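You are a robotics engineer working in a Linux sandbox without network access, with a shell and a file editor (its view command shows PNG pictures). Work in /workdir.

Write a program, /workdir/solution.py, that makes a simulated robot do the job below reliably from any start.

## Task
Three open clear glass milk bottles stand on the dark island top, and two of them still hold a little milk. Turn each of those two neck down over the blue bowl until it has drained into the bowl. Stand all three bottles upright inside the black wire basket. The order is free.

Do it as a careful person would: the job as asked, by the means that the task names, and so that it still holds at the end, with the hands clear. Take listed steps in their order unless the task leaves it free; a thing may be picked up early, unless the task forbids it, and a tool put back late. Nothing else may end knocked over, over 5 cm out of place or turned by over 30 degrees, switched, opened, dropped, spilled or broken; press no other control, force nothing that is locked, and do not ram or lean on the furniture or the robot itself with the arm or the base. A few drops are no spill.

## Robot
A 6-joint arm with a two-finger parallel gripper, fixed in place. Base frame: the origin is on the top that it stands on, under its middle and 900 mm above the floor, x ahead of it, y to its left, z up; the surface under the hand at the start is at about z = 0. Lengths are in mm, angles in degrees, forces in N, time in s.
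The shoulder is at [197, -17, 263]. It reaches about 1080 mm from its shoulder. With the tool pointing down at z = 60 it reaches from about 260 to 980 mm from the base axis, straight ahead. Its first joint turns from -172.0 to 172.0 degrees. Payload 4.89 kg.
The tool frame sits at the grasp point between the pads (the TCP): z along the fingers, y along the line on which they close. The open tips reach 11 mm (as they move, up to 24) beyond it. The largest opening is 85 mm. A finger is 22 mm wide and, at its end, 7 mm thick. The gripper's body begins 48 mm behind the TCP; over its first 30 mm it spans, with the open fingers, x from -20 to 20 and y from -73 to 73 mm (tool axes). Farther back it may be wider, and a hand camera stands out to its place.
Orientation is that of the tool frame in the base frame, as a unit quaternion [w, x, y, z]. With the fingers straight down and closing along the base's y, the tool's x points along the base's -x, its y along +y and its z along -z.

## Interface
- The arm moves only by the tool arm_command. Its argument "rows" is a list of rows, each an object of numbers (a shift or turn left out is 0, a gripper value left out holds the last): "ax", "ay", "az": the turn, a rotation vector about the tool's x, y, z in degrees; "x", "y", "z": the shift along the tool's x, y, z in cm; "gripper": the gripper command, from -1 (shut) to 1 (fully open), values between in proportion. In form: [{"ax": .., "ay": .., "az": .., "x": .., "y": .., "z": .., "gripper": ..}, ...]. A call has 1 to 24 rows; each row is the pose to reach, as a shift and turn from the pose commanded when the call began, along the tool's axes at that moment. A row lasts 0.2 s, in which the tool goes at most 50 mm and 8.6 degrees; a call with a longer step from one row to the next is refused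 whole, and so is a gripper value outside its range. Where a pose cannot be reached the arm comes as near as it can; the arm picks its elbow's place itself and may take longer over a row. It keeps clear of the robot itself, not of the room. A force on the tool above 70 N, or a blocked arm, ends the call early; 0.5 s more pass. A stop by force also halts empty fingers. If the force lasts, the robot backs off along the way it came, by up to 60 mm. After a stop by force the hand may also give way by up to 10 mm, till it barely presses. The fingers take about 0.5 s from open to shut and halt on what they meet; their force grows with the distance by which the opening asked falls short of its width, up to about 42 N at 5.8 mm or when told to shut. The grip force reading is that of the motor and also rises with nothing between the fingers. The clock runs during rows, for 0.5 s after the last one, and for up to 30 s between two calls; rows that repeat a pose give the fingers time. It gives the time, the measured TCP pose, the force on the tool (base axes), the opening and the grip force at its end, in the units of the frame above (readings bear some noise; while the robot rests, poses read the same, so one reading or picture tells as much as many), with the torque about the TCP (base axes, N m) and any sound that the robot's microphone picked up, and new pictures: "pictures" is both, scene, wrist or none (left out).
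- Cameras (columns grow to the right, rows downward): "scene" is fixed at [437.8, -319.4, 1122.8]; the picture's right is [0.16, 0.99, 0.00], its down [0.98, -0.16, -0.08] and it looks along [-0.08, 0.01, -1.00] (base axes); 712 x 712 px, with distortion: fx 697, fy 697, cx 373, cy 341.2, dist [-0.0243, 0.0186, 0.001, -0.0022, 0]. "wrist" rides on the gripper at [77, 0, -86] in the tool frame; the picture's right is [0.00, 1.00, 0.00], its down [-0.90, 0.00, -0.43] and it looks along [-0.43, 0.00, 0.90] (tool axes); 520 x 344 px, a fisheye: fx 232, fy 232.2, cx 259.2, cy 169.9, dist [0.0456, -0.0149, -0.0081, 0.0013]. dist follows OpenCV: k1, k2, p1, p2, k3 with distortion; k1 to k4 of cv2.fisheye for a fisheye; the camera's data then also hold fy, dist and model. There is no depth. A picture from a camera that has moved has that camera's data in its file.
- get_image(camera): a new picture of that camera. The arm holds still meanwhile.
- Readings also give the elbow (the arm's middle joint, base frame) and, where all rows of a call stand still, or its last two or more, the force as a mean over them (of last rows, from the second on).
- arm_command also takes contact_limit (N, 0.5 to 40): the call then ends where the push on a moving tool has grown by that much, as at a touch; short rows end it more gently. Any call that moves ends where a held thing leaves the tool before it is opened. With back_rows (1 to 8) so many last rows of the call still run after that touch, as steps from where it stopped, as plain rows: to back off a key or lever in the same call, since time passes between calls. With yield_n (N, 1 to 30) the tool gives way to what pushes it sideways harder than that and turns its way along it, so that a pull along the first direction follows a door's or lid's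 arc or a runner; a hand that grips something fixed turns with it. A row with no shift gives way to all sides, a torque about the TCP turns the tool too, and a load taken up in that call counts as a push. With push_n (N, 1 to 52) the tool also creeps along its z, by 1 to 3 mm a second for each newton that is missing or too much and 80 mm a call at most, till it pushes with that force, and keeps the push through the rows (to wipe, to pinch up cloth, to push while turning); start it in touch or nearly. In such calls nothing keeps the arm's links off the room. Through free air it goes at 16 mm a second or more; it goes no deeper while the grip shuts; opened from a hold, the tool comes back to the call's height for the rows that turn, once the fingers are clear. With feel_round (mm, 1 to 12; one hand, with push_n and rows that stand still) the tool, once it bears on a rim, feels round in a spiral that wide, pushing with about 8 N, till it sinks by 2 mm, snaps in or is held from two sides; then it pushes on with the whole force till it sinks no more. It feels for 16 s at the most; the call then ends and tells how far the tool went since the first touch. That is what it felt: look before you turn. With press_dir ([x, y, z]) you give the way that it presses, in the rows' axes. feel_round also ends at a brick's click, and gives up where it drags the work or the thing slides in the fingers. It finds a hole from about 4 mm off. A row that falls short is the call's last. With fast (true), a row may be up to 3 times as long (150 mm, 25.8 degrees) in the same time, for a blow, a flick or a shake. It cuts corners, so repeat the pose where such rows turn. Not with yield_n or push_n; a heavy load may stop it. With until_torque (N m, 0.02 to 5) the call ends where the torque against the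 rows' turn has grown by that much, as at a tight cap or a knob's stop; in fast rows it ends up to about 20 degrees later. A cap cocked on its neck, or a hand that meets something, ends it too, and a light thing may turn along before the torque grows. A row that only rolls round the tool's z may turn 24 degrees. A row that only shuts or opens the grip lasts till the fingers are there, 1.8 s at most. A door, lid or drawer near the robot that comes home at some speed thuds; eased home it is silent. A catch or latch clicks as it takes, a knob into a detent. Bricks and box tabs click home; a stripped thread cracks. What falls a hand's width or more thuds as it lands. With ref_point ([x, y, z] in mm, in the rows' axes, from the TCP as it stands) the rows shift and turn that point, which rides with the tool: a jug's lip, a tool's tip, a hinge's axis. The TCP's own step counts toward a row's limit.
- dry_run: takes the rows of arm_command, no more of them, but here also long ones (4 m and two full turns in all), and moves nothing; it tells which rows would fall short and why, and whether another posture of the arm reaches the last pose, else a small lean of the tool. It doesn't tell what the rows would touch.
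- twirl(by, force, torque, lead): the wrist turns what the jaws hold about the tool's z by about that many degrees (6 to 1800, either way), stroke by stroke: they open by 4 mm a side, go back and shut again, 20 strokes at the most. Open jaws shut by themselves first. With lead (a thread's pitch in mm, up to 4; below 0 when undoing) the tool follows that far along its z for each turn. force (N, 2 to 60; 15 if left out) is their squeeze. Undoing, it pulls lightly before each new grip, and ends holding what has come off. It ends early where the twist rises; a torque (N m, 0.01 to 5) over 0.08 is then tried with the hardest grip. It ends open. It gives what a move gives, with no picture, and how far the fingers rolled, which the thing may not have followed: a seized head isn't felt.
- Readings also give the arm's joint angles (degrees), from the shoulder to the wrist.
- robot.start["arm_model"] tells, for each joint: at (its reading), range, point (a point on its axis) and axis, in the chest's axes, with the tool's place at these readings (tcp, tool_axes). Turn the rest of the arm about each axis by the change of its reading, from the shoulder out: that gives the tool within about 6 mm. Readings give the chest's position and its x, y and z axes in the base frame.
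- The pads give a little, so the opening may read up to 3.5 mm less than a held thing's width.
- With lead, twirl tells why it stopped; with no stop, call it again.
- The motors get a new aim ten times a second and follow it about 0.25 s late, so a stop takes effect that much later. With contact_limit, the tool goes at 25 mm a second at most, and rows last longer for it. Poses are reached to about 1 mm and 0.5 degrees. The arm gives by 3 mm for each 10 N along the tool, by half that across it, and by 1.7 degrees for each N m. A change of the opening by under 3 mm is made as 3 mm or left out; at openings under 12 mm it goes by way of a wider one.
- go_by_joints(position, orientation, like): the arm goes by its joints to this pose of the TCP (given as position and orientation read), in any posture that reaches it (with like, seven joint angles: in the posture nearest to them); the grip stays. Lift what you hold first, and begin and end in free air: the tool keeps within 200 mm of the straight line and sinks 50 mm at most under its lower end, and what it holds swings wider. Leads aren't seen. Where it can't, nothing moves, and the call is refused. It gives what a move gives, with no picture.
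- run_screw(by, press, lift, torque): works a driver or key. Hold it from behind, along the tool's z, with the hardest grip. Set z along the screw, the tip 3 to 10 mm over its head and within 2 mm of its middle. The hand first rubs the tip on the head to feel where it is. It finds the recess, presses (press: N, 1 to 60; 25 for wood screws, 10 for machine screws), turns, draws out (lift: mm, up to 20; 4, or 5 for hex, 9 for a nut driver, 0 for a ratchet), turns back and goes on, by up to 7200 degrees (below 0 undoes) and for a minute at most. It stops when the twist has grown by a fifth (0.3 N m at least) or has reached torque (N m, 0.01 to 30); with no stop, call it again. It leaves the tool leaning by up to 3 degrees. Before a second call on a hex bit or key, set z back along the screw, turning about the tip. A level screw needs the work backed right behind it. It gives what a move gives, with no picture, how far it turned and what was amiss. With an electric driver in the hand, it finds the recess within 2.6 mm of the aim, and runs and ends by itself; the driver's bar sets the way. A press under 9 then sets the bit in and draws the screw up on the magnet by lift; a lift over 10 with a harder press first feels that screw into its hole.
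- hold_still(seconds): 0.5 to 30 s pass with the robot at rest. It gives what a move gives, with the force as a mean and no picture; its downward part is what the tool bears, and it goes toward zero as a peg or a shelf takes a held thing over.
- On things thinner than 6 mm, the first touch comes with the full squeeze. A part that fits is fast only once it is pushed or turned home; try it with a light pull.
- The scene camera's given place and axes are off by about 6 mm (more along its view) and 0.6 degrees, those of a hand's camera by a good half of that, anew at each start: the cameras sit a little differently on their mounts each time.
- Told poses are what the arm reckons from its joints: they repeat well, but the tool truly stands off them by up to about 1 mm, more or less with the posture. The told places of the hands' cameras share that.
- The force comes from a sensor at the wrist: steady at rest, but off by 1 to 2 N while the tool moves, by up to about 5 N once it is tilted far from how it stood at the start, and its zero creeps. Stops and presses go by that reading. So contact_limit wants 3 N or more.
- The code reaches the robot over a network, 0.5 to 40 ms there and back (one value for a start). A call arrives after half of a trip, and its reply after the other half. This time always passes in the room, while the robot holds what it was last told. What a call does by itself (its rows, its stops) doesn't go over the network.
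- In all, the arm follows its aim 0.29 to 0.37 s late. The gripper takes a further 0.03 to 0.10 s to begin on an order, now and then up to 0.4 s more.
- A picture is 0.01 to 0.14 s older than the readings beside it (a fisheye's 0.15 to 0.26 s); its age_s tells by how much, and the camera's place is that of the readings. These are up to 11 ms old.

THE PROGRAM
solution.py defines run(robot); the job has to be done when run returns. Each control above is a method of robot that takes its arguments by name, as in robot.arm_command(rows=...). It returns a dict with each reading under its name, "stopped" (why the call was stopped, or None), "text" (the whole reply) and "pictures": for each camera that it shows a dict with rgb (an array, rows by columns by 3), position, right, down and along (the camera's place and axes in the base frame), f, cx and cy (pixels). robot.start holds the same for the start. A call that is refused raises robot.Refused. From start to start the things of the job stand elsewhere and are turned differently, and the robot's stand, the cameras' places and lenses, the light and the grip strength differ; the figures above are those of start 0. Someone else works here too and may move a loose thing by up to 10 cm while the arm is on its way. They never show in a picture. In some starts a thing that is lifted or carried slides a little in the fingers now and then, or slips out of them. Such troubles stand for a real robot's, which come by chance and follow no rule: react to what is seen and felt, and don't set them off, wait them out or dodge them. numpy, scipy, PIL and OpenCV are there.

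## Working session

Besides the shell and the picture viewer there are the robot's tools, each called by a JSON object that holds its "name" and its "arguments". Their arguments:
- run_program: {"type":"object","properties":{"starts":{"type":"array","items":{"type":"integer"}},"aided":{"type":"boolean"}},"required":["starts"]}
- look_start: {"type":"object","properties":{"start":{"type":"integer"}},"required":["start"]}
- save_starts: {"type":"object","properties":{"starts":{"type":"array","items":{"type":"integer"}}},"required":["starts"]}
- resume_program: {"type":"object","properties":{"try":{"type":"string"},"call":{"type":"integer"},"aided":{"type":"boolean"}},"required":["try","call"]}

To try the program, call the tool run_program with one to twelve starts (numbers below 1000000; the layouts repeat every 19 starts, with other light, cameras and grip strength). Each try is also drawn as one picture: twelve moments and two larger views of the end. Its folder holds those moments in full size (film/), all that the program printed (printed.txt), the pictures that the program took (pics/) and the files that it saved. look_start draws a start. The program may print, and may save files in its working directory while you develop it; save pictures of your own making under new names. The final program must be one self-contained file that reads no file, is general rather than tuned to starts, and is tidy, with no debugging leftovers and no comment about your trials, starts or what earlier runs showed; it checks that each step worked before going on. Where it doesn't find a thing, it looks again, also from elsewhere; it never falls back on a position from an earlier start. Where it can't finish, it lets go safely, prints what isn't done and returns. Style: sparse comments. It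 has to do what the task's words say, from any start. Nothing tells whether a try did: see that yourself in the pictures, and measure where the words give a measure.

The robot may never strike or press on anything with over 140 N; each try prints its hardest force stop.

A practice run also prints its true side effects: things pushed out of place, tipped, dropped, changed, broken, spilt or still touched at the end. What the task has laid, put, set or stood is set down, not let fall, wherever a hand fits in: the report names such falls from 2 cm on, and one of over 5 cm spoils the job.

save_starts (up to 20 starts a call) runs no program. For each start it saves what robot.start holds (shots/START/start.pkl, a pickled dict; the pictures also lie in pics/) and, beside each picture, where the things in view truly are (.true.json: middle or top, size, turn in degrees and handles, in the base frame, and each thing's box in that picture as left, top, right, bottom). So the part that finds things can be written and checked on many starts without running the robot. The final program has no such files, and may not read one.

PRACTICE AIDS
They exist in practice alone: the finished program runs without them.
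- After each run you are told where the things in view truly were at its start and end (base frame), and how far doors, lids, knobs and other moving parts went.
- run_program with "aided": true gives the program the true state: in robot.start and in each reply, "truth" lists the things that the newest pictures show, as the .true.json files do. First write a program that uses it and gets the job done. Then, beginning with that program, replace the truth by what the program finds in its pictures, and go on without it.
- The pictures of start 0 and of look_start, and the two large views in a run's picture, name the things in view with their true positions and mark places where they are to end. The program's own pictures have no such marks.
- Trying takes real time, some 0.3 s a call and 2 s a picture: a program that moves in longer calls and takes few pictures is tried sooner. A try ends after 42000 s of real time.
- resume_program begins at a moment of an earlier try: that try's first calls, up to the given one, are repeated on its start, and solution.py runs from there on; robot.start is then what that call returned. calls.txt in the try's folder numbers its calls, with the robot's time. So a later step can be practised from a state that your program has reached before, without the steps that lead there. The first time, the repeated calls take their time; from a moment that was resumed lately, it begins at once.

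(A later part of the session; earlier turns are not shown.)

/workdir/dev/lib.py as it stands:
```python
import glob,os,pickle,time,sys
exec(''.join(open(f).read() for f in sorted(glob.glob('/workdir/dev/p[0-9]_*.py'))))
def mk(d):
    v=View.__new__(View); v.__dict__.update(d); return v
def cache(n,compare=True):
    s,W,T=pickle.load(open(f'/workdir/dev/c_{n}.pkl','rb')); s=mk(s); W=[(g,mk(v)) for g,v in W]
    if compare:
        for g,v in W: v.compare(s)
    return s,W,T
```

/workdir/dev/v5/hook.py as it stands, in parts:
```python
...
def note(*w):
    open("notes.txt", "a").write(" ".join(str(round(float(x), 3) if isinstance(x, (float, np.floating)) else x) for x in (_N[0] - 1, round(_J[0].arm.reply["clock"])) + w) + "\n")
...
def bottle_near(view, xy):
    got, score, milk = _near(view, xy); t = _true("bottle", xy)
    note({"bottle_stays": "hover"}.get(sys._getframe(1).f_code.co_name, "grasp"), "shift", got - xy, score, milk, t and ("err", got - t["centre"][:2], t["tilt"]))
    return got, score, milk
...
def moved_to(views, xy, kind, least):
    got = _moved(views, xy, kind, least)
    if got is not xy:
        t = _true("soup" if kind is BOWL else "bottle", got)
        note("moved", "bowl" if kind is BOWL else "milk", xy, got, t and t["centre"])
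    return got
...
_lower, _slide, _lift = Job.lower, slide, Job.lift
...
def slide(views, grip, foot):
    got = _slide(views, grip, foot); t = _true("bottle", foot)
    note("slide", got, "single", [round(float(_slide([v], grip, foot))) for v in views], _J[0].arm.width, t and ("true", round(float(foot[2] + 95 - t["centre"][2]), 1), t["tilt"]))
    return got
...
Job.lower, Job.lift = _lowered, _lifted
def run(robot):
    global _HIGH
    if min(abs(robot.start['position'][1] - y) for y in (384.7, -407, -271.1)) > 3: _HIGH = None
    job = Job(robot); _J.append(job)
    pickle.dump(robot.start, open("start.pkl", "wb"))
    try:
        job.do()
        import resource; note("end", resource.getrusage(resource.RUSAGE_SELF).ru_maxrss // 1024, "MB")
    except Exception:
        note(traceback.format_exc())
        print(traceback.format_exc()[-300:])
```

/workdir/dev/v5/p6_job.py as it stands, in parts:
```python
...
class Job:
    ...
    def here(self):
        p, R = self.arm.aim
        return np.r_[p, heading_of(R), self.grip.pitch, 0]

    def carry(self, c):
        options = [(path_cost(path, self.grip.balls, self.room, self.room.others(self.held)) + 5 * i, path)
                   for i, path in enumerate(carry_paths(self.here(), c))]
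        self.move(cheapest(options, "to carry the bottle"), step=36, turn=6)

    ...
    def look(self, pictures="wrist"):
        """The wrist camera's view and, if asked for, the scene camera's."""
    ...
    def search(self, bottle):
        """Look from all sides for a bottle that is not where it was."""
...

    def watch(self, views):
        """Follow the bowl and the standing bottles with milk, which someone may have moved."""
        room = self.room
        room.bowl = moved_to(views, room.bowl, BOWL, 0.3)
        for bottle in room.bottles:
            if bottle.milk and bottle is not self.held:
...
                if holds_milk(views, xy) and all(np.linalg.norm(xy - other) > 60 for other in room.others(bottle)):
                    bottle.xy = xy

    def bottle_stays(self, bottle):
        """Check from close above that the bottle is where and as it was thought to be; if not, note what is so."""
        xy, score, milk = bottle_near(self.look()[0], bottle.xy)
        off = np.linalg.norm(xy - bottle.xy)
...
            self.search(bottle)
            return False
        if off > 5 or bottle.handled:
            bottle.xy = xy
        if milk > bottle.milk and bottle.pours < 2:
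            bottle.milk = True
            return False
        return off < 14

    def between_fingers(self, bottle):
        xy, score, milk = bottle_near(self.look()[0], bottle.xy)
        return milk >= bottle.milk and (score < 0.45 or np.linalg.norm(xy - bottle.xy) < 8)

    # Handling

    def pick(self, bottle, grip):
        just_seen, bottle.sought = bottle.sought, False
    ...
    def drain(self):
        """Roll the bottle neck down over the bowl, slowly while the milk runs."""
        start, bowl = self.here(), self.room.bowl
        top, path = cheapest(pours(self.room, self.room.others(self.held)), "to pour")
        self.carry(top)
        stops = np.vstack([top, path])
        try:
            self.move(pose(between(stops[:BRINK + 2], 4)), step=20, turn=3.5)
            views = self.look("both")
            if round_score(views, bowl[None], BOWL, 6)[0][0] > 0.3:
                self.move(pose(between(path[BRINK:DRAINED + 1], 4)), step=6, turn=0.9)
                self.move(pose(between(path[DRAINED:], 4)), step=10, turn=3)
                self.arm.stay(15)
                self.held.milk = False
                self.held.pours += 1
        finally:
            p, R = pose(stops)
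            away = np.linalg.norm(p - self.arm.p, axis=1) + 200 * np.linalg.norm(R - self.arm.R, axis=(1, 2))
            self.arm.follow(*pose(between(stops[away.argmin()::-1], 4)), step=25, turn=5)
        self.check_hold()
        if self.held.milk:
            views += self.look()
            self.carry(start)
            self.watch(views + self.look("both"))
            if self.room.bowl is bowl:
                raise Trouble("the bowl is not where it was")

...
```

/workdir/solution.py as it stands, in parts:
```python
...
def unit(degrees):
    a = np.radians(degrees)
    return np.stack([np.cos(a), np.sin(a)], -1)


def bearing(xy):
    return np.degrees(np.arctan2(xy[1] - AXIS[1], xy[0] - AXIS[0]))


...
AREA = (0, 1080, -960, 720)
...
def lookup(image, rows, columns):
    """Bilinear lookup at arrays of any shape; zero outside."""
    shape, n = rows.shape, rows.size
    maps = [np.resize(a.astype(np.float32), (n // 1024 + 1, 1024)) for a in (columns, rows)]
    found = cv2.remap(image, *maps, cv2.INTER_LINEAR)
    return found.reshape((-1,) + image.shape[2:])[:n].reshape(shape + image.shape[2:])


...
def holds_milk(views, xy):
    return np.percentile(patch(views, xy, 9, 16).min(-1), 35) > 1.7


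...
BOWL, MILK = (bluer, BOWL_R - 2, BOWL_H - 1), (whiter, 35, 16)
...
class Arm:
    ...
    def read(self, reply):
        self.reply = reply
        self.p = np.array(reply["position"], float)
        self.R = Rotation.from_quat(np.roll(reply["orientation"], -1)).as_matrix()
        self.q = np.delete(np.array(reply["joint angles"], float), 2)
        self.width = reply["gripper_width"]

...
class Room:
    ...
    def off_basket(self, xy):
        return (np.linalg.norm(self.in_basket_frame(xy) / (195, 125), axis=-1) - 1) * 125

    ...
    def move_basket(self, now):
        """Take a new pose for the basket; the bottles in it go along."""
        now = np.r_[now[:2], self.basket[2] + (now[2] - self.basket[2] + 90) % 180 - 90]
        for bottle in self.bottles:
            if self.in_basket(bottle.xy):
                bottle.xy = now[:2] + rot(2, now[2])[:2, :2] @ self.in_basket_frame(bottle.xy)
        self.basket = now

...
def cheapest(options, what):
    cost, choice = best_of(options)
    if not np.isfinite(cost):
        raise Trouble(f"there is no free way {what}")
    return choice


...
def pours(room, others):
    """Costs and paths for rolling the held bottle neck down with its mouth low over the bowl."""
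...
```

```bash
cd /workdir/dev; python - <<'E'
s=open('p6_job.py').read()
a=s.index("    def watch(self, views):"); b=s.index("    def between_fingers")
s=s[:a]+'''    def watch(self, views):
        """Follow the bowl and the standing bottles with milk; tells whether someone has moved any."""
        room = self.room
        bowl = moved_to(views, room.bowl, BOWL, 0.4)
        moved, room.bowl = bowl is not room.bowl, bowl
        for bottle in room.bottles:
            if bottle.milk and bottle is not self.held:
                xy = moved_to(views, bottle.xy, MILK, 0.6)
                free = all(np.linalg.norm(xy - other) > 60 for other in room.others(bottle) + [bowl])
                if xy is not bottle.xy and free and holds_milk(views, xy):
                    moved, bottle.xy = True, xy
        return moved

    def bottle_stays(self, bottle):
        """Check from close above that the bottle is where and as it was thought to be; if not, note what is so."""
        views = self.look()
        if self.watch(views):
            return False
        xy, score, milk = bottle_near(views[0], bottle.xy)
        off = np.linalg.norm(xy - bottle.xy)
        if score < (0.42 if off > 5 else 0.22) or milk < bottle.milk:
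            self.search(bottle)
            return False
        if off > 5 or bottle.handled:
            bottle.xy = xy
        if milk > bottle.milk and bottle.pours < 2:
            bottle.milk = True
            return False
        return off < 14

'''+s[b:]
s=s.replace('''        start, bowl = self.here(), self.room.bowl
        top, path = cheapest(pours(self.room, self.room.others(self.held)), "to pour")
        self.carry(top)
''','''        start = self.here()
        top, path = cheapest(pours(self.room, self.room.others(self.held)), "to pour")
        self.carry(top)
        if self.watch(self.look("both")):
            return
''').replace("round_score(views, bowl[None], BOWL, 6)","round_score(views, self.room.bowl[None], BOWL, 6)")
s=s.replace('''            self.watch(views + self.look("both"))
            if self.room.bowl is bowl:
''','''            if not self.watch(views + self.look("both")):
''')
open('p6_job.py','w').write(s)
s=open('hook.py').read()
s=s.replace('''"single", [round(float(_slide([v], grip, foot))) for v in views], ''','')
s=s.replace("def run(robot):",'''_rs = round_score
def round_score(views, xy, kind, width):
    got = _rs(views, xy, kind, width)
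    if sys._getframe(1).f_code.co_name == "drain": note("preflow", got[0][0], got[1][0])
    return got
def run(robot):''')
open('hook.py','w').write(s)
open('moves.py','w').write('''
_rng, _count, _plan = None, {}, set()
def _shift(room, xy, radius, own):
    for k in range(600):
        p = xy + _rng.uniform(35, 100) * unit(_rng.uniform(0, 360))
        g = lookup(np.float32(room.granite), *((p[None] - AREA[::2]) / room.CELL).T)[0]
        others = [b.xy for b in room.bottles if b is not own]
        if g > radius * (1 - k / 900) and all(np.linalg.norm(p - o) > radius + 42 for o in others) and room.off_basket(p) > radius and (own is None or np.linalg.norm(p - room.bowl) > radius + 78):
            return p
    return xy
def _event(job, name, bottle=None):
    global _rng
    if _rng is None:
        k = int(abs(job.room.bowl[0] + job.room.bottles[0].xy[1]) * 2); _rng = np.random.default_rng(k)
        kinds = ["empty1", "milk1", "drained1", "drained2", "milk2", "bowl1", "bowl2", "late1", "late2", "basket1", "basket2", "basket3"]
        _plan.update(_rng.choice(kinds, 4, replace=False)); note("PLAN", sorted(map(str, _plan)))
    key = (name, id(bottle))
    if key in _count: return
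    _count[key] = 1; name += str(sum(k[0] == name for k in _count))
    if name not in _plan: return
    room = job.room
    if name[:4] in ("bowl", "late"):
        old, room.bowl = room.bowl, _shift(room, room.bowl, 70, None); note("FAKE", name, old, room.bowl)
        return name
    if name[:4] == "bask":
        old = room.basket; d = _rng.uniform(25, 70) * unit(bearing(old) + 180 + _rng.uniform(-70, 70))
        room.move_basket(old + np.r_[d, 0]); note("FAKE", name, old, room.basket)
    else:
        old, bottle.xy = bottle.xy, _shift(room, bottle.xy, 42, bottle); note("FAKE", name, old, bottle.xy)
_pick, _drain, _stand, _watch, _skip = Job.pick, Job.drain, Job.stand_in_basket, Job.watch, [0]
def _p(self, bottle, grip):
    _event(self, "milk" if bottle.milk else "drained" if bottle.pours else "empty", bottle); return _pick(self, bottle, grip)
def _d(self):
    if not _event(self, "bowl", self.held) and _event(self, "late", self.held): _skip[0] = 1
    return _drain(self)
def _s(self):
    _event(self, "basket", self.held); return _stand(self)
def _w(self, views):
    if _skip[0]: _skip[0] = 0; return False
    return _watch(self, views)
Job.pick, Job.drain, Job.stand_in_basket, Job.watch = _p, _d, _s, _w
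''')
E
python stress.py 0 1 22; sh build.sh "moves.py hook.py"; python -c "exec(open('../solution.py').read())"
```

```text
22 0 - t 252 gap 28 in 3 
```

```bash
cd /workdir/dev; (timeout 570 python stress.py 1 2 > o1.txt 2>&1 &) ; timeout 570 python stress.py 2 3 > o2.txt 2>&1; sleep 5; cut -c1-250 o1.txt o2.txt
```

```text
19 119 1[  1.7 -40. ] t 265 gap 30 in 3 
20 120 1[-0.2 34. ] t 252 gap 9 in 3 
21 121 1[ 22.9 -45.4] t 259 gap 30 in 3 
22 122 - t 252 gap 28 in 3 
23 123 0[-92.   -7.5] t 250 gap 25 in 3 
24 124 - t 244 gap 20 in 3 
25 125 1[-49.8  41.1] t 245 gap 0 in 3 
26 126 1[ 15.2 -33.9] t 253 gap 0 in 3 
27 127 2[-44.7 -26.5] t 259 gap -4 in 3 
28 128 2[-57.6  25.6] t 246 gap 3 in 3 
29 129 2[ 37.2 -27.7] t 251 gap 0 in 3 
30 130 2[-12.2  33.3] t 258 gap 3 in 3 
31 131 1[-70.6 -14.5] t 254 gap 3 in 3 
32 132 - t 260 gap 2 in 3 
33 133 2[-45.5 -29.3] t 245 gap 11 in 3 
34 134 - t 257 gap 3 in 3 
35 135 1[ 40.3 -29. ] t 259 gap 16 in 3 
36 136 - t 259 gap 13 in 3 
37 137 1[-44.2  21.8] t 257 gap 14 in 3 
19 219 0[ 19.3 -46.7] t 293 gap 41 in 3 
20 220 - t 251 gap 9 in 3 
21 221 1[ 39.6 -27.8] t 264 gap 30 in 3 
22 222 1[-13.8 -78. ] t 279 gap 28 in 3 
23 223 1[-35.3  26.7] t 281 gap 13 in 3 
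24 224 - t 244 gap 20 in 3 
25 225 - t 248 gap 0 in 3 
26 226 - t 251 gap 0 in 3 
27 227 1[29.8 57. ] t 265 gap -4 in 3 
28 228 2[-61.6  -0.3] t 246 gap 3 in 3 
29 229 2[94.1  3.7] t 252 gap 0 in 3 
30 230 2[-80.9  57.9] t 258 gap 3 in 3 
31 231 0[51.4 75. ] t 258 gap 3 in 3 
32 232 2[-72.8 -24.3] t 259 gap 2 in 3 
33 233 0[13.9 54.6] t 256 gap 27 in 3 
34 234 1[-12.2  60.3] t 259 gap 3 in 3 
35 235 2[-40.2 -37.7] t 253 gap 31 in 3 
36 236 2[-65.8  48. ] t 259 gap 13 in 3 
37 237 - t 258 gap 14 in 3 
```

{"name": "run_program", "arguments": {"starts": [1,2,4,5,9,12,14,16], "aided": true}}

```text
start 1: the program ran to its end; ended at 890 s after 296 calls; force stops 0; side effects: none; picture: runs/019_start1/film.png
truly, at the start (base frame, mm): capped milk bottle middle [270.0, 184.0, 95.0], turned 141.0 degrees; soup bowl middle [205.0, 347.0, 30.0], turned -135.0 degrees; wire basket top [575.0, -248.0, 4.0], turned -141.0 degrees; capped milk bottle middle [498.0, 139.0, 95.0], turned 42.0 degrees; capped milk bottle middle [454.0, 274.0, 95.0], turned 48.0 degrees; jar lid middle [452.0, 481.0, 99.0], turned -135.0 degrees; batter bowl middle [290.0, 559.0, 46.0], turned -135.0 degrees; egg middle [64.0, 393.0, 36.0], turned -131.0 degrees; milk jug middle [97.0, 208.0, 60.0], turned -55.0 degrees; egg middle [30.0, 354.0, 36.0], turned -131.0 degrees; empty jar middle [452.0, 481.0, 52.0], turned -135.0 degrees; egg middle [25.0, 428.0, 36.0], turned -131.0 degrees; egg middle [-9.0, 388.0, 36.0], turned -131.0 degrees; small egg rack middle [11.0, 371.0, 18.0], turned -131.0 degrees
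truly, at the end (base frame, mm): capped milk bottle middle [533.0, -302.0, 100.0], turned 87.0 degrees; soup bowl middle [205.0, 347.0, 30.0], turned -135.0 degrees; wire basket top [575.0, -248.0, 4.0], turned -141.0 degrees; capped milk bottle middle [554.0, -216.0, 100.0], turned 81.0 degrees; capped milk bottle middle [635.0, -225.0, 100.0], turned 0.0 degrees; wire basket middle [575.0, -248.0, 52.0], turned -141.0 degrees; preserve jar middle [665.0, 99.0, 46.0], turned -65.0 degrees; pepper mill top middle [835.0, -296.0, 118.0], turned to -0.0 degrees (shut 0.0, open 360.0); salt jar lid middle [771.0, -374.0, 99.0], turned -160.0 degrees; salt shaker lid middle [831.0, -364.0, 130.0], turned -135.0 degrees; spoon stand middle [920.0, -197.0, 135.0], turned -135.0 degrees; dish cloth middle [403.0, -53.0, 1.0], its own corners [[396.0, 99.0, 3.0], [255.0, -54.0, 1.0], [409.0, -196.0, 1.0], [549.0, -43.0, 2.0]], 100% lying open; pepper mill middle [835.0, -296.0, 50.0], turned -135.0 degrees; teaspoon middle [895.0, -95.0, 3.0], turned -115.0 degrees; salt jar middle [771.0, -374.0, 52.0], turned -160.0 degrees; breakfast cup middle [720.0, 190.0, 33.0], turned -120.0 degrees
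truly, parts that move: pepper mill top turns from 0 (shut) to 360 (open) degrees: -0 at the start, -0 to -0 on the way, -0 at the end; hob front right knob turns from 0 (shut) to 160 (open) degrees: 0 at the start, 0 to 0 on the way, 0 at the end; hob back right knob turns from 0 (shut) to 160 (open) degrees: 0 at the start, 0 to 0 on the way, 0 at the end
Looking afresh: the basket is not where it was.
Looking afresh: there is no free way to a bottle.

start 2: the program ran to its end; ended at 605 s after 213 calls; force stops 0; side effects: none; picture: runs/019_start2/film.png
truly, at the start (base frame, mm): capped milk bottle middle [381.0, -118.0, 95.0], turned -177.0 degrees; soup bowl middle [397.0, 15.0, 30.0], turned -85.0 degrees; wire basket top [337.0, -646.0, 4.0], turned -179.0 degrees; capped milk bottle middle [409.0, -353.0, 95.0], turned -3.0 degrees; capped milk bottle middle [569.0, -180.0, 95.0], turned -174.0 degrees; dish cloth middle [248.0, -372.0, 1.0], its own corners [[350.0, -260.0, 3.0], [142.0, -269.0, 1.0], [150.0, -478.0, 1.0], [358.0, -469.0, 2.0]], 100% lying open
truly, at the end (base frame, mm): capped milk bottle middle [272.0, -662.0, 100.0], turned 156.0 degrees; soup bowl middle [397.0, 15.0, 30.0], turned -85.0 degrees; wire basket top [337.0, -646.0, 4.0], turned -179.0 degrees; capped milk bottle middle [335.0, -607.0, 100.0], turned 53.0 degrees; capped milk bottle middle [402.0, -663.0, 100.0], turned 109.0 degrees; preserve jar middle [540.0, -450.0, 46.0], turned -110.0 degrees; wire basket middle [337.0, -646.0, 52.0], turned -179.0 degrees; breakfast cup middle [643.0, -424.0, 33.0], turned -165.0 degrees; dish cloth middle [248.0, -372.0, 1.0], its own corners [[350.0, -260.0, 3.0], [142.0, -269.0, 1.0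], [150.0, -478.0, 1.0], [358.0, -469.0, 2.0]], 100% lying open; pepper mill top middle [381.0, -850.0, 118.0], turned to -0.0 degrees (shut 0.0, open 360.0); breakfast cup middle [634.0, -294.0, 33.0], turned 160.0 degrees; spoon stand middle [511.0, -840.0, 135.0], turned -180.0 degrees; teaspoon middle [566.0, -750.0, 3.0], turned -160.0 degrees; salt jar lid middle [281.0, -860.0, 99.0], turned 155.0 degrees; pepper mill middle [381.0, -850.0, 50.0], turned -180.0 degrees; salt shaker lid middle [331.0, -895.0, 130.0], turned -180.0 degrees
truly, parts that move: pepper mill top turns from 0 (shut) to 360 (open) degrees: -0 at the start, -0 to -0 on the way, -0 at the end

start 4: the program ran to its end; ended at 854 s after 304 calls; force stops 0; side effects: none; picture: runs/019_start4/film.png
truly, at the start (base frame, mm): capped milk bottle middle [568.0, -66.0, 95.0], turned -90.0 degrees; soup bowl middle [416.0, -195.0, 30.0], turned 61.0 degrees; wire basket top [325.0, -660.0, 4.0], turned -180.0 degrees; capped milk bottle middle [427.0, -400.0, 95.0], turned -177.0 degrees; capped milk bottle middle [591.0, -181.0, 95.0], turned -180.0 degrees; jar lid middle [660.0, -80.0, 99.0], turned -180.0 degrees; empty jar middle [660.0, -80.0, 52.0], turned -180.0 degrees; batter bowl middle [600.0, 90.0, 46.0], turned -180.0 degrees
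truly, at the end (base frame, mm): capped milk bottle middle [326.0, -621.0, 100.0], turned -38.0 degrees; soup bowl middle [400.0, -193.0, 30.0], turned 54.0 degrees; wire basket top [325.0, -660.0, 4.0], turned 180.0 degrees; capped milk bottle middle [261.0, -678.0, 100.0], turned -177.0 degrees; capped milk bottle middle [389.0, -676.0, 100.0], turned 96.0 degrees; preserve jar middle [540.0, -500.0, 46.0], turned -110.0 degrees; wire basket middle [325.0, -660.0, 52.0], turned 180.0 degrees; dish cloth middle [248.0, -422.0, 1.0], its own corners [[350.0, -310.0, 3.0], [142.0, -319.0, 1.0], [150.0, -528.0, 1.0], [358.0, -519.0, 2.0]], 100% lying open; breakfast cup middle [643.0, -474.0, 33.0], turned -165.0 degrees; breakfast cup middle [634.0, -344.0, 33.0], turned 160.0 degrees; pepper mill top middle [381.0, -900.0, 118.0], turned to -0.0 degrees (shut 0.0, open 360.0)
truly, parts that move: pepper mill top turns from 0 (shut) to 360 (open) degrees: -0 at the start, -0 to -0 on the way, -0 at the end
Looking afresh: the bowl is not where it was.

start 5: the program ran to its end; ended at 825 s after 287 calls; force stops 0; side effects: none; picture: runs/019_start5/film.png
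truly, at the start (base frame, mm): capped milk bottle middle [400.0, -200.0, 95.0], turned -180.0 degrees; soup bowl middle [381.0, -30.0, 30.0], turned 4.0 degrees; wire basket top [237.0, -668.0, 4.0], turned -178.0 degrees; capped milk bottle middle [470.0, -350.0, 95.0], turned -180.0 degrees; capped milk bottle middle [513.0, -123.0, 95.0], turned 9.0 degrees; preserve jar middle [540.0, -500.0, 46.0], turned -110.0 degrees; dish cloth middle [248.0, -422.0, 1.0], its own corners [[350.0, -310.0, 3.0], [142.0, -319.0, 1.0], [150.0, -528.0, 1.0], [358.0, -519.0, 2.0]], 100% lying open
truly, at the end (base frame, mm): capped milk bottle middle [176.0, -685.0, 100.0], turned 147.0 degrees; soup bowl middle [381.0, -30.0, 30.0], turned 3.0 degrees; capped milk bottle middle [237.0, -630.0, 100.0], turned -103.0 degrees; capped milk bottle middle [306.0, -680.0, 100.0], turned 27.0 degrees; pepper mill top middle [381.0, -900.0, 118.0], turned to -0.0 degrees (shut 0.0, open 360.0); wire basket middle [237.0, -668.0, 52.0], turned -178.0 degrees; salt shaker lid middle [331.0, -945.0, 130.0], turned -180.0 degrees; spoon stand middle [511.0, -890.0, 135.0], turned -180.0 degrees; salt jar lid middle [281.0, -910.0, 99.0], turned 155.0 degrees; preserve jar middle [540.0, -500.0, 46.0], turned -110.0 degrees; pepper mill middle [381.0, -900.0, 50.0], turned -180.0 degrees; teaspoon middle [566.0, -800.0, 3.0], turned -160.0 degrees; salt jar middle [281.0, -910.0, 52.0], turned 155.0 degrees; salt shaker middle [331.0, -945.0, 55.0], turned -180.0 degrees; dish cloth middle [248.0, -422.0, 1.0], its own corners [[350.0, -310.0, 3.0], [142.0, -319.0, 1.0], [150.0, -528.0, 1.0], [358.0, -519.0, 2.0]], 100% lying open; breakfast cup middle [643.0, -474.0, 33.0], turned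 -165.0 degrees
truly, parts that move: pepper mill top turns from 0 (shut) to 360 (open) degrees: -0 at the start, -0 to -0 on the way, -0 at the end
Looking afresh: the basket is not where it was.
Looking afresh: the basket is not where it was.

start 9: the program ran to its end; ended at 1025 s after 348 calls; force stops 0; side effects: none; picture: runs/019_start9/film.png
truly, at the start (base frame, mm): capped milk bottle middle [549.0, -45.0, 95.0], turned 175.0 degrees; soup bowl middle [390.0, 50.0, 30.0], turned 180.0 degrees; wire basket top [254.0, -647.0, 4.0], turned 178.0 degrees; capped milk bottle middle [420.0, -322.0, 95.0], turned 91.0 degrees; capped milk bottle middle [635.0, -161.0, 95.0], turned -88.0 degrees; jar lid middle [660.0, -30.0, 99.0], turned 180.0 degrees; batter bowl middle [600.0, 140.0, 46.0], turned 180.0 degrees; egg middle [324.0, 183.0, 36.0], turned -176.0 degrees; egg middle [320.0, 234.0, 36.0], turned -176.0 degrees; egg middle [272.0, 179.0, 36.0], turned -176.0 degrees; milk jug middle [216.0, 28.0, 60.0], turned -100.0 degrees; empty jar middle [660.0, -30.0, 52.0], turned 180.0 degrees; egg middle [268.0, 231.0, 36.0], turned -176.0 degrees; small egg rack middle [270.0, 205.0, 18.0], turned -176.0 degrees; egg middle [216.0, 227.0, 36.0], turned -176.0 degrees
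truly, at the end (base frame, mm): capped milk bottle middle [189.0, -660.0, 100.0], turned 157.0 degrees; soup bowl middle [390.0, 50.0, 30.0], turned 180.0 degrees; wire basket top [254.0, -647.0, 4.0], turned 178.0 degrees; capped milk bottle middle [258.0, -610.0, 100.0], turned 165.0 degrees; capped milk bottle middle [317.0, -661.0, 100.0], turned -149.0 degrees; pepper mill top middle [380.0, -850.0, 118.0], turned to -0.0 degrees (shut 0.0, open 360.0); spoon stand middle [511.0, -840.0, 135.0], turned 180.0 degrees; salt shaker lid middle [330.0, -895.0, 130.0], turned 180.0 degrees; salt jar lid middle [281.0, -860.0, 99.0], turned 155.0 degrees; wire basket middle [254.0, -647.0, 52.0], turned 178.0 degrees; pepper mill middle [380.0, -850.0, 50.0], turned 180.0 degrees; preserve jar middle [540.0, -450.0, 46.0], turned -110.0 degrees; teaspoon middle [565.0, -750.0, 3.0], turned -160.0 degrees; salt shaker middle [330.0, -895.0, 55.0], turned 180.0 degrees; salt jar middle [281.0, -860.0, 52.0], turned 155.0 degrees; spoon rest middle [604.0, -880.0, 9.0], turned 180.0 degrees
truly, parts that move: pepper mill top turns from 0 (shut) to 360 (open) degrees: -0 at the start, -0 to -0 on the way, -0 at the end; hob front right knob turns from 0 (shut) to 160 (open) degrees: 0 at the start, 0 to 0 on the way, 0 at the end
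Looking afresh: the basket is not where it was.
Looking afresh: a bottle is not where it was.

start 12: the program ran to its end; ended at 755 s after 256 calls; force stops 0; side effects: none; picture: runs/019_start12/film.png
truly, at the start (base frame, mm): capped milk bottle middle [363.0, -219.0, 95.0], turned 175.0 degrees; soup bowl middle [390.0, 50.0, 30.0], turned -180.0 degrees; wire basket top [325.0, -610.0, 4.0], turned -180.0 degrees; capped milk bottle middle [439.0, -356.0, 95.0], turned 8.0 degrees; capped milk bottle middle [540.0, -88.0, 95.0], turned 179.0 degrees; preserve jar middle [540.0, -450.0, 46.0], turned -110.0 degrees; dish cloth middle [248.0, -372.0, 1.0], its own corners [[350.0, -260.0, 3.0], [142.0, -269.0, 1.0], [150.0, -478.0, 1.0], [358.0, -469.0, 2.0]], 100% lying open; breakfast cup middle [634.0, -294.0, 33.0], turned 160.0 degrees; breakfast cup middle [643.0, -424.0, 33.0], turned -165.0 degrees
truly, at the end (base frame, mm): capped milk bottle middle [262.0, -627.0, 100.0], turned 155.0 degrees; soup bowl middle [390.0, 50.0, 30.0], turned 180.0 degrees; wire basket top [325.0, -610.0, 4.0], turned -180.0 degrees; capped milk bottle middle [324.0, -573.0, 100.0], turned 75.0 degrees; capped milk bottle middle [391.0, -625.0, 100.0], turned 126.0 degrees; preserve jar middle [540.0, -450.0, 46.0], turned -110.0 degrees; wire basket middle [325.0, -610.0, 52.0], turned -180.0 degrees; breakfast cup middle [643.0, -424.0, 33.0], turned -165.0 degrees; dish cloth middle [248.0, -372.0, 1.0], its own corners [[350.0, -260.0, 3.0], [142.0, -269.0, 1.0], [150.0, -478.0, 1.0], [358.0, -469.0, 2.0]], 100% lying open; breakfast cup middle [634.0, -294.0, 33.0], turned 160.0 degrees; pepper mill top middle [381.0, -850.0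, 118.0], turned to -0.0 degrees (shut 0.0, open 360.0); teaspoon middle [566.0, -750.0, 3.0], turned -160.0 degrees; spoon stand middle [511.0, -840.0, 135.0], turned -180.0 degrees
truly, parts that move: pepper mill top turns from 0 (shut) to 360 (open) degrees: -0 at the start, -0 to -0 on the way, -0 at the end
Looking afresh: the basket is not where it was.

start 14: the program ran to its end; ended at 972 s after 339 calls; force stops 0; side effects: none; picture: runs/019_start14/film.png
truly, at the start (base frame, mm): capped milk bottle middle [316.0, -98.0, 95.0], turned 2.0 degrees; soup bowl middle [396.0, 61.0, 30.0], turned 82.0 degrees; wire basket top [325.0, -560.0, 4.0], turned -180.0 degrees; capped milk bottle middle [416.0, -112.0, 95.0], turned -1.0 degrees; capped milk bottle middle [691.0, -103.0, 95.0], turned -178.0 degrees; jar lid middle [660.0, 20.0, 99.0], turned -180.0 degrees; empty jar middle [660.0, 20.0, 52.0], turned -180.0 degrees; breakfast cup middle [634.0, -244.0, 33.0], turned 160.0 degrees
truly, at the end (base frame, mm): capped milk bottle middle [327.0, -522.0, 100.0], turned 44.0 degrees; soup bowl middle [396.0, 61.0, 30.0], turned 82.0 degrees; wire basket top [325.0, -560.0, 4.0], turned -180.0 degrees; capped milk bottle middle [260.0, -577.0, 100.0], turned -60.0 degrees; capped milk bottle middle [392.0, -574.0, 100.0], turned 115.0 degrees; preserve jar middle [540.0, -400.0, 46.0], turned -110.0 degrees; wire basket middle [325.0, -560.0, 52.0], turned -180.0 degrees; breakfast cup middle [643.0, -374.0, 33.0], turned -165.0 degrees; dish cloth middle [248.0, -322.0, 1.0], its own corners [[350.0, -210.0, 3.0], [142.0, -219.0, 1.0], [150.0, -428.0, 1.0], [358.0, -419.0, 2.0]], 100% lying open; breakfast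 cup middle [634.0, -244.0, 33.0], turned 160.0 degrees; pepper mill top middle [381.0, -800.0, 118.0], turned to -0.0 degrees (shut 0.0, open 360.0); teaspoon middle [566.0, -700.0, 3.0], turned -160.0 degrees; spoon stand middle [511.0, -790.0, 135.0], turned -180.0 degrees
truly, parts that move: pepper mill top turns from 0 (shut) to 360 (open) degrees: -0 at the start, -0 to -0 on the way, -0 at the end
Looking afresh: a bottle is not where it was.
Looking afresh: the basket is not where it was.
Looking afresh: the basket is not where it was.

start 16: the program ran to its end; ended at 677 s after 229 calls; force stops 0; side effects: none; picture: runs/019_start16/film.png
truly, at the start (base frame, mm): capped milk bottle middle [441.0, -78.0, 95.0], turned 46.0 degrees; soup bowl middle [400.0, 136.0, 30.0], turned -45.0 degrees; wire basket top [802.0, -343.0, 4.0], turned -135.0 degrees; capped milk bottle middle [710.0, -56.0, 95.0], turned 136.0 degrees; capped milk bottle middle [703.0, 236.0, 95.0], turned -128.0 degrees; dish cloth middle [580.0, -229.0, 1.0], its own corners [[573.0, -78.0, 3.0], [432.0, -231.0, 1.0], [586.0, -373.0, 1.0], [726.0, -220.0, 2.0]], 100% lying open
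truly, at the end (base frame, mm): capped milk bottle middle [765.0, -403.0, 100.0], turned -61.0 degrees; soup bowl middle [400.0, 136.0, 30.0], turned -45.0 degrees; wire basket top [802.0, -343.0, 4.0], turned -135.0 degrees; capped milk bottle middle [775.0, -318.0, 100.0], turned 44.0 degrees; capped milk bottle middle [861.0, -309.0, 100.0], turned 167.0 degrees; preserve jar middle [841.0, -78.0, 46.0], turned -65.0 degrees; wire basket middle [802.0, -343.0, 52.0], turned -135.0 degrees; dish cloth middle [580.0, -229.0, 1.0], its own corners [[573.0, -78.0, 3.0], [432.0, -231.0, 1.0], [586.0, -373.0, 1.0], [726.0, -220.0, 2.0]], 100% lying open; breakfast cup middle [897.0, 14.0, 33.0], turned -120.0 degrees; breakfast cup middle [798.0, 99.0, 33.0], turned -155.0 degrees; pepper mill top middle [1012.0, -473.0, 118.0], turned to -0.0 degrees (shut 0.0, open 360.0)
truly, parts that move: pepper mill top turns from 0 (shut) to 360 (open) degrees: -0 at the start, -0 to -0 on the way, -0 at the end
```

```bash
cd /workdir/runs; for s in 4 1 9; do echo == $s; grep -vE "> (stand|set_aside|verify|drain)|touch set_down [0-6]\.|found \[" 019_start$s/notes.txt | sed 's/stopped in.*//; s/array//g; s/  */ /g; s/\[ /[/g' | cut -d' ' -f1,3- | cut -c1-150 | paste -sd'|' | sed 's/|\([0-9]*\) > pick/\n\1 > pick/g' ; done
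```

```text
== 4
-1 > survey|11 found 12 [(0.29, ([428., -399.]), 'M'), (0.24, ([569.5, -69.5]), 'M'), (0.2, ([590.5, -180.5]), ''), (0.12, ([321.5, 180. ]), ''), (0.1, ([594.5, -
11 > pick [590.5 -180.5] False N|11 PLAN ['bowl1', 'bowl2', 'drained1', 'late2']|12 hover shift [1. -1.] 0.55 False ('err', ([0.5, -0.5]), 0)|13 grasp shift [1.5 -0.5] 0.411 False ('err', ([1., 0.]), 0)|16 slide -0.308 43.9 ('true', 0.4, 0)|18 basket 0.135 0.707|19 basket 0.147 0.588|19 touch set_down 7.1 43.2 [1.0, -0.6, -1.9] 
19 > pick [428. -399.] True B|20 hover shift [-2. -1.] 0.749 True ('err', ([-1., 0.]), 0)|21 grasp shift [-2.5 -1.5] 0.724 True ('err', ([-1.5, -0.5]), 0)|24 slide -1.5 72.7 ('true', 0.4, 0)|25 FAKE bowl1 [418.5 -195.5] [437.13 -265.72]|27 preflow 0.119 0.583|29 moved bowl [437.13 -265.72] [415.63 -192.72] [416.0, -195.0, 30.0]|31 preflow 0.616 0.646
32 > pick [428. -399.] False N|32 FAKE drained1 [428. -399.] [433.85 -354.56]|33 hover shift [-7. -37.] 0.609 False ('err', ([-0.15, 3.44]), 0)
33 > pick [426.85 -391.56] False N|34 hover shift [0. 0.] 0.611 False ('err', ([-0.15, 3.44]), 0)|35 grasp shift [0. -2.5] 0.682 False ('err', ([-0.15, 0.94]), 0)|38 slide 0.692 43.6 ('true', 1.0, 0)|40 basket 0.118 0.777|41 basket 0.144 0.755
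41 > pick [569.5 -69.5] True N|42 hover shift [-2.5 4.5] 0.769 True ('err', ([-1., 1.]), 0)|43 grasp shift [-0.5 0. ] 0.704 True ('err', ([-1.5, 1. ]), 0)|46 slide -0.808 43.9 ('true', 0.1, 0)
48 > pick [503. -65.] True B|49 hover shift [0. -3.] 0.757 True ('err', ([0., -1.]), 0)|50 grasp shift [0. 0.5] 0.78 True ('err', ([0. , -0.5]), 0)|53 slide 36.0 72.7 ('true', 37.8, 1)|53 touch set_down 38.4 72.7 [1.2, 0.0, -6.0] 
53 > pick [503. -68.] True B|54 hover shift [-1. 2.] 0.758 True ('err', ([0., -1.]), 0)|55 grasp shift [0. 0.] 0.777 True ('err', ([0., -1.]), 0)|58 slide -1.0 72.7 ('true', 1.2, 0)|59 FAKE bowl2 [415.63 -192.72] [421.58 -144.3 ]|60 moved bowl [421.58 -144.3 ] [415.58 -196.3 ] [416.0, -195.0, 30.0]|60 FAKE late2 [415.58 -196.3 ] [366.33 -190.67]|62 preflow -0.021 0.708|64 TROUBLE drain the bowl is not where it was|64 > clear_hand|65 moved bowl [366.33 -190.67] [399.83 -194.67] [400.0, -193.0, 30.0]|65 > survey|80 found 15 [(0.33, ([501.5, -64. ]), 'M'), (0.15, ([388.5, -676.5]), ''), (0.13, ([259.5, -677. ]), ''), (0.12, ([211., 183.]), ''), (0.1, ([652.5, -
80 > pick [501.5 -64. ] True B|81 hover shift [0.5 -1.5] 0.749 True ('err', ([0. , -0.5]), 0)|82 grasp shift [0.5 -1. ] 0.768 True ('err', ([0., 0.]), 0)|85 slide 1.0 71.6 ('true', 0.0, 0)|88 preflow 0.469 0.667
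89 > pick [501.5 -64. ] False N|90 moved bowl [404.5 -192. ] [398.5 -190. ] [400.0, -193.0, 30.0]
90 > pick [501.5 -64. ] False N|91 hover shift [-2. 2.] 0.631 False ('err', ([-1.5, 1. ]), 0)|92 grasp shift [0. 0.] 0.52 False ('err', ([-1.5, 1. ]), 0)|95 slide 1.423 43.2 ('true', -0.0, 0)|97 basket 0.092 0.824|98 basket 0.149 0.671|101 basket 0.113 0.439|101 verify [(0.064, ([-9. , -7.5]), False), (0.125, ([-1.5, 0. ]), False), (0.101, ([6., 9.]), False)]|101 end 363 MB
== 1
-1 > survey|11 found 12 [(0.37, ([498. , 139.5]), 'M'), (0.3, ([270.5, 184.5]), 'M'), (0.24, ([454., 275.]), ''), (0.16, ([872., -323.]), ''), (0.16, ([634.5, 274
11 > pick [454. 275.] False N|11 PLAN ['basket1', 'bowl1', 'drained1', 'milk1']|12 hover shift [1.5 0.5] 0.548 False ('err', ([1.5, 1.5]), 0)|13 grasp shift [0. 0.] 0.521 False ('err', ([0., 1.]), 0)|16 slide -0.308 43.9 ('true', -0.5, 0)|17 FAKE basket1 [574.5 -248. 40.5] [508.27 -269.86 40.5 ]|18 basket 0.024 5.379|18 TROUBLE stand_in_basket the basket is not where it was|18 > clear_hand|19 > survey|31 found 12 [(0.39, ([497., 140.]), 'M'), (0.31, ([270., 185.]), 'M'), (0.18, ([343., 293.]), ''), (0.13, ([724.5, -356. ]), ''), (0.13, ([874., -332.|37 found 18 [(0.36, ([497. , 139.5]), 'M'), (0.32, ([270. , 185.5]), 'M'), (0.19, ([343., 293.]), ''), (0.12, ([851.5, -417. ]), ''), (0.11, ([972. , 
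37 > pick [343. 293.] False N|38 hover shift [1. 0.5] 0.696 False ('err', ([1. , 0.5]), 0)|39 grasp shift [-1.5 -0.5] 0.537 False ('err', ([-1.5, -0.5]), 0)|42 slide 0.923 43.9 ('true', -1.0, 0)|44 basket 0.127 0.586|45 basket 0.15 0.555
45 > pick [270. 185.5] True B|45 FAKE milk1 [270. 185.5] [295.23 229.95]|46 moved milk [295.23 229.95] [270.73 185.95] [270.0, 184.0, 95.0]
46 > pick [270.73 185.95] True B|47 hover shift [0. -1.5] 0.771 True ('err', ([0.73, 0.45]), 0)|48 grasp shift [0. -0.5] 0.742 True ('err', ([0.73, 1.45]), 0)|51 slide 0.0 70.1 ('true', 1.3, 0)|52 FAKE bowl1 [206. 345.5] [300.31 318.84]|53 moved bowl [300.31 318.84] [202.31 351.34] [205.0, 347.0, 30.0]|55 preflow 0.481 0.354
56 > pick [286.73 137.95] False N|56 FAKE drained1 [286.73 137.95] [264.58 206.41]|56 TROUBLE pick there is no free way to a bottle|56 > clear_hand|56 > survey|68 found 12 [(0.38, ([497.5, 140. ]), 'M'), (0.18, ([284.5, 138.5]), ''), (0.17, ([902.5, -188. ]), 'M'), (0.14, ([632.5, -223.5]), ''), (0.13, ([934.|74 found 18 [(0.37, ([497.5, 139.5]), 'M'), (0.21, ([284.5, 138.5]), ''), (0.16, ([632.5, -223.5]), ''), (0.13, ([64.5, 361. ]), ''), (0.12, ([935.5, 
74 > pick [284.5 138.5] False N|75 hover shift [0.5 0.5] 0.868 False ('err', ([1., 1.]), 0)|76 grasp shift [0. -0.5] 0.564 False ('err', ([0.5, 0. ]), 0)|79 slide -0.808 42.7 ('true', -0.6, 0)|81 basket 0.122 0.673|82 basket 0.14 0.642
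82 > pick [497.5 139.5] True B|83 hover shift [0.5 -0.5] 0.768 True ('err', ([0., 0.]), 0)|84 grasp shift [1. -1.] 0.73 True ('err', ([0.5, -0.5]), 0)|87 slide -3.0 73.2 ('true', -0.3, 0)|90 preflow 0.536 0.354
91 > pick [497.5 139.5] False N|92 hover shift [-3. 1.5] 0.425 False ('err', ([-3.5, 1. ]), 0)|93 grasp shift [1. 0.5] 0.392 False ('err', ([-2.5, 1.5]), 0)|96 slide -0.538 43.7 ('true', -0.6, 0)|98 basket 0.115 0.69|99 basket 0.129 0.713|102 basket 0.132 0.465|102 verify [(0.087, ([3. , -1.5]), False), (0.105, ([0. , 1.5]), False), (0.092, ([3., 3.]), False)]|102 end 406 MB
== 9
-1 > survey|13 found 14 [(0.31, ([419. , -322.5]), 'M'), (0.26, ([548.5, -45. ]), 'M'), (0.19, ([635. , -162.5]), ''), (0.14, ([537.5, -904.5]), ''), (0.12, ([247|17 found 18 [(0.32, ([419.5, -323. ]), 'M'), (0.27, ([548.5, -45. ]), 'M'), (0.2, ([634.5, -162.5]), ''), (0.14, ([477.5, -889. ]), ''), (0.12, ([385.
17 > pick [634.5 -162.5] False N|17 PLAN ['basket1', 'bowl2', 'empty1', 'milk2']|17 FAKE empty1 [634.5 -162.5] [577.91 -207.56]|18 hover shift [30.5 -36.5] 0.212 False ('err', ([-26.59, -83.06]), 0)|18 > search [577.91 -207.56] False|21 found 3 [(0.18, ([635.91, -161.56]), ''), (0.08, ([598.41, -251.06]), ''), (0.06, ([507.91, -157.06]), ''), (0.05, ([697.41, -318.56]), '')]
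21 > pick [635.91 -161.56] False N|24 slide 2.654 44.1 ('true', 1.5, 0)|25 FAKE basket1 [253. -648.5 177.5] [212.74 -605.61 177.5 ]|26 basket 0.03 3.032|26 TROUBLE stand_in_basket the basket is not where it was|26 > clear_hand|27 > survey|41 found 14 [(0.32, ([419.5, -324. ]), 'M'), (0.24, ([549. , -45.5]), 'M'), (0.16, ([558. , -126.5]), ''), (0.13, ([328., 177.]), ''), (0.12, ([208., |47 found 20 [(0.31, ([419.5, -324. ]), 'M'), (0.24, ([549., -45.]), 'M'), (0.16, ([557.5, -126.5]), ''), (0.12, ([328. , 174.5]), ''), (0.11, ([601.5,
47 > pick [557.5 -126.5] False N|48 hover shift [1. -1.] 0.459 False ('err', ([0.5, -2.5]), 0)|49 grasp shift [1. -0.5] 0.411 False ('err', ([0.5, -2. ]), 0)|52 slide 0.923 44.1 ('true', 0.4, 0)|54 basket 0.106 0.672|55 basket 0.141 0.535
55 > pick [549. -45.] True B|56 hover shift [-1. -2.5] 0.755 True ('err', ([-1. , -2.5]), 0)|57 grasp shift [-0.5 -3. ] 0.741 True ('err', ([-0.5, -3. ]), 0)|60 slide -3.0 69.3 ('true', 0.8, 0)|63 preflow 0.671 0.729
64 > pick [501. -61.] False N|65 hover shift [28. 31.5] 0.443 False ('err', ([27. , 30.5]), 0)
65 > pick [529. -29.5] False N|66 hover shift [-2. 2.5] 0.347 False ('err', ([25., 33.]), 0)|67 grasp shift [-23.5 -29. ] 0.447 False ('err', ([0.5, 5. ]), 1)|67 > search [527. -27.] False|70 found 3 [(0.11, ([509.5, -42. ]), ''), (0.09, ([490. , 89.5]), ''), (0.08, ([449.5, -133. ]), ''), (0.06, ([405. , 86.5]), 'M')]|70 TROUBLE search a bottle is not where it was|70 TROUBLE pick a bottle is not where it was|70 > clear_hand|70 > survey|82 found 12 [(0.32, ([419. , -322.5]), 'M'), (0.15, ([318.5, -659. ]), ''), (0.14, ([510.5, -40.5]), ''), (0.1, ([592., -408.]), ''), (0.09, ([348. , |84 found 14 [(0.32, ([419. , -322.5]), 'M'), (0.15, ([510.5, -40.5]), ''), (0.15, ([318.5, -659. ]), ''), (0.12, ([320.,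 193.]), ''), (0.1, ([346.5, 8
84 > pick [510.5 -40.5] False N|85 hover shift [0.5 -0.5] 0.445 False ('err', ([1., -2.]), 0)|86 grasp shift [0. 0.] 0.221 False ('err', ([0.5, -1.5]), 0)|89 slide 1.654 40.9 ('true', 0.1, 0)|91 basket 0.094 0.796|92 basket 0.129 0.646
92 > pick [419. -322.5] True B|92 FAKE milk2 [419. -322.5] [424.34 -236.77]|93 hover shift [26.5 4. ] -0.0 False ('err', ([30.84, 89.23]), 0)|93 > search [424.34 -236.77] True|96 found 3 [(0.29, ([419.34, -322.77]), 'M'), (0.07, ([514.84, -298.27]), ''), (0.06, ([445.34, -221.77]), '')]
96 > pick [419.34 -322.77] True B|99 slide -2.0 71.0 ('true', -0.5, 0)|100 FAKE bowl2 [389.5 47.5] [365.45 13.18]|102 preflow -0.039 0.708|104 moved bowl [365.45 13.18] [389.45 51.68] [390.0, 50.0, 30.0]|106 preflow 0.677 0.729|107 touch set_down -0.4 71.0 [0.4, -2.2, -3.4] 
107 > pick [419.34 -322.77] False N|108 hover shift [-0.5 2.5] 0.55 False ('err', ([-2.16, 2.73]), 0)|109 grasp shift [1.5 -4.5] 0.567 False ('err', ([-0.66, -1.77]), 0)|112 slide -2.038 41.6 ('true', -0.4, 0)|114 basket 0.089 0.705|115 basket 0.104 0.824|117 basket 0.114 0.676|117 verify [(0.087, ([-6., 6.]), False), (0.088, ([3., 0.]), False), (0.091, ([1.5, 9. ]), False)]|117 end 408 MB
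```

```bash
cd /workdir; ls; ls dev; wc -l dev/p*.py; cat dev/build.sh; ls runs | tail -20
```

```text
dev
pics
runs
shots
solution.py
start0
a.png
base.py
basket_mean.npy
bk_c.pkl
bk_s.pkl
build.sh
c_19.pkl
c_20.pkl
c_21.pkl
c_22.pkl
c_23.pkl
c_24.pkl
c_25.pkl
c_26.pkl
c_27.pkl
c_28.pkl
c_29.pkl
c_30.pkl
c_31.pkl
c_32.pkl
c_33.pkl
c_34.pkl
c_35.pkl
c_36.pkl
c_37.pkl
cands.pkl
close.pkl
close2.pkl
det.py
dump.py
ex1.py
ex2.py
ex3.py
ex4.py
ex5.py
ex6.py
ex7.py
ex8.py
ex9.py
held.pkl
high.py
hook.py
lib.py
mkclose.py
mkheld.py
mkrooms.py
mock.py
moves.py
o1.txt
o2.txt
p1_kin.py
p2_vision.py
p3_find.py
p4_arm.py
p5_plan.py
p6_job.py
pick.py
prep.py
r_19.pkl
r_20.pkl
r_21.pkl
r_22.pkl
r_23.pkl
r_24.pkl
r_25.pkl
r_26.pkl
r_27.pkl
r_28.pkl
r_29.pkl
r_30.pkl
r_31.pkl
r_32.pkl
r_33.pkl
r_34.pkl
r_35.pkl
r_36.pkl
r_37.pkl
rl.py
sheet.py
stress.py
sv.pkl
t1.py
t10.py
t11.py
t12.py
t13.py
t14.py
t15.py
t16.py
t17.py
t18.py
t19.py
t2.py
t20.py
t21.py
t22.py
t23.py
t24.py
t25.py
t26.py
t27.py
t28.py
t29.py
t3.py
t30.py
t31.py
t32.py
t33.py
t34.py
t35.py
t36.py
t37.py
t38.py
t39.py
t4.py
t40.py
t41.py
t42.py
t43.py
t44.py
t45.py
t46.py
t47.py
t48.py
t49.py
t5.py
t6.py
t7.py
t8.py
t9.py
v1
v2
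v3
v4
v5
vis.py
z.py
  175 dev/p1_kin.py
  247 dev/p2_vision.py
  249 dev/p3_find.py
   65 dev/p4_arm.py
  241 dev/p5_plan.py
  328 dev/p6_job.py
   10 dev/pick.py
   21 dev/prep.py
 1336 total
cd /workdir/dev; cat p[0-9]_*.py $1 > ../solution.py
017_start53
017_start54
017_start55
017_start56
018_start0
018_start1
018_start3
018_start51
018_start56
018_start6
018_start7
018_start8
019_start1
019_start12
019_start14
019_start16
019_start2
019_start4
019_start5
019_start9
```

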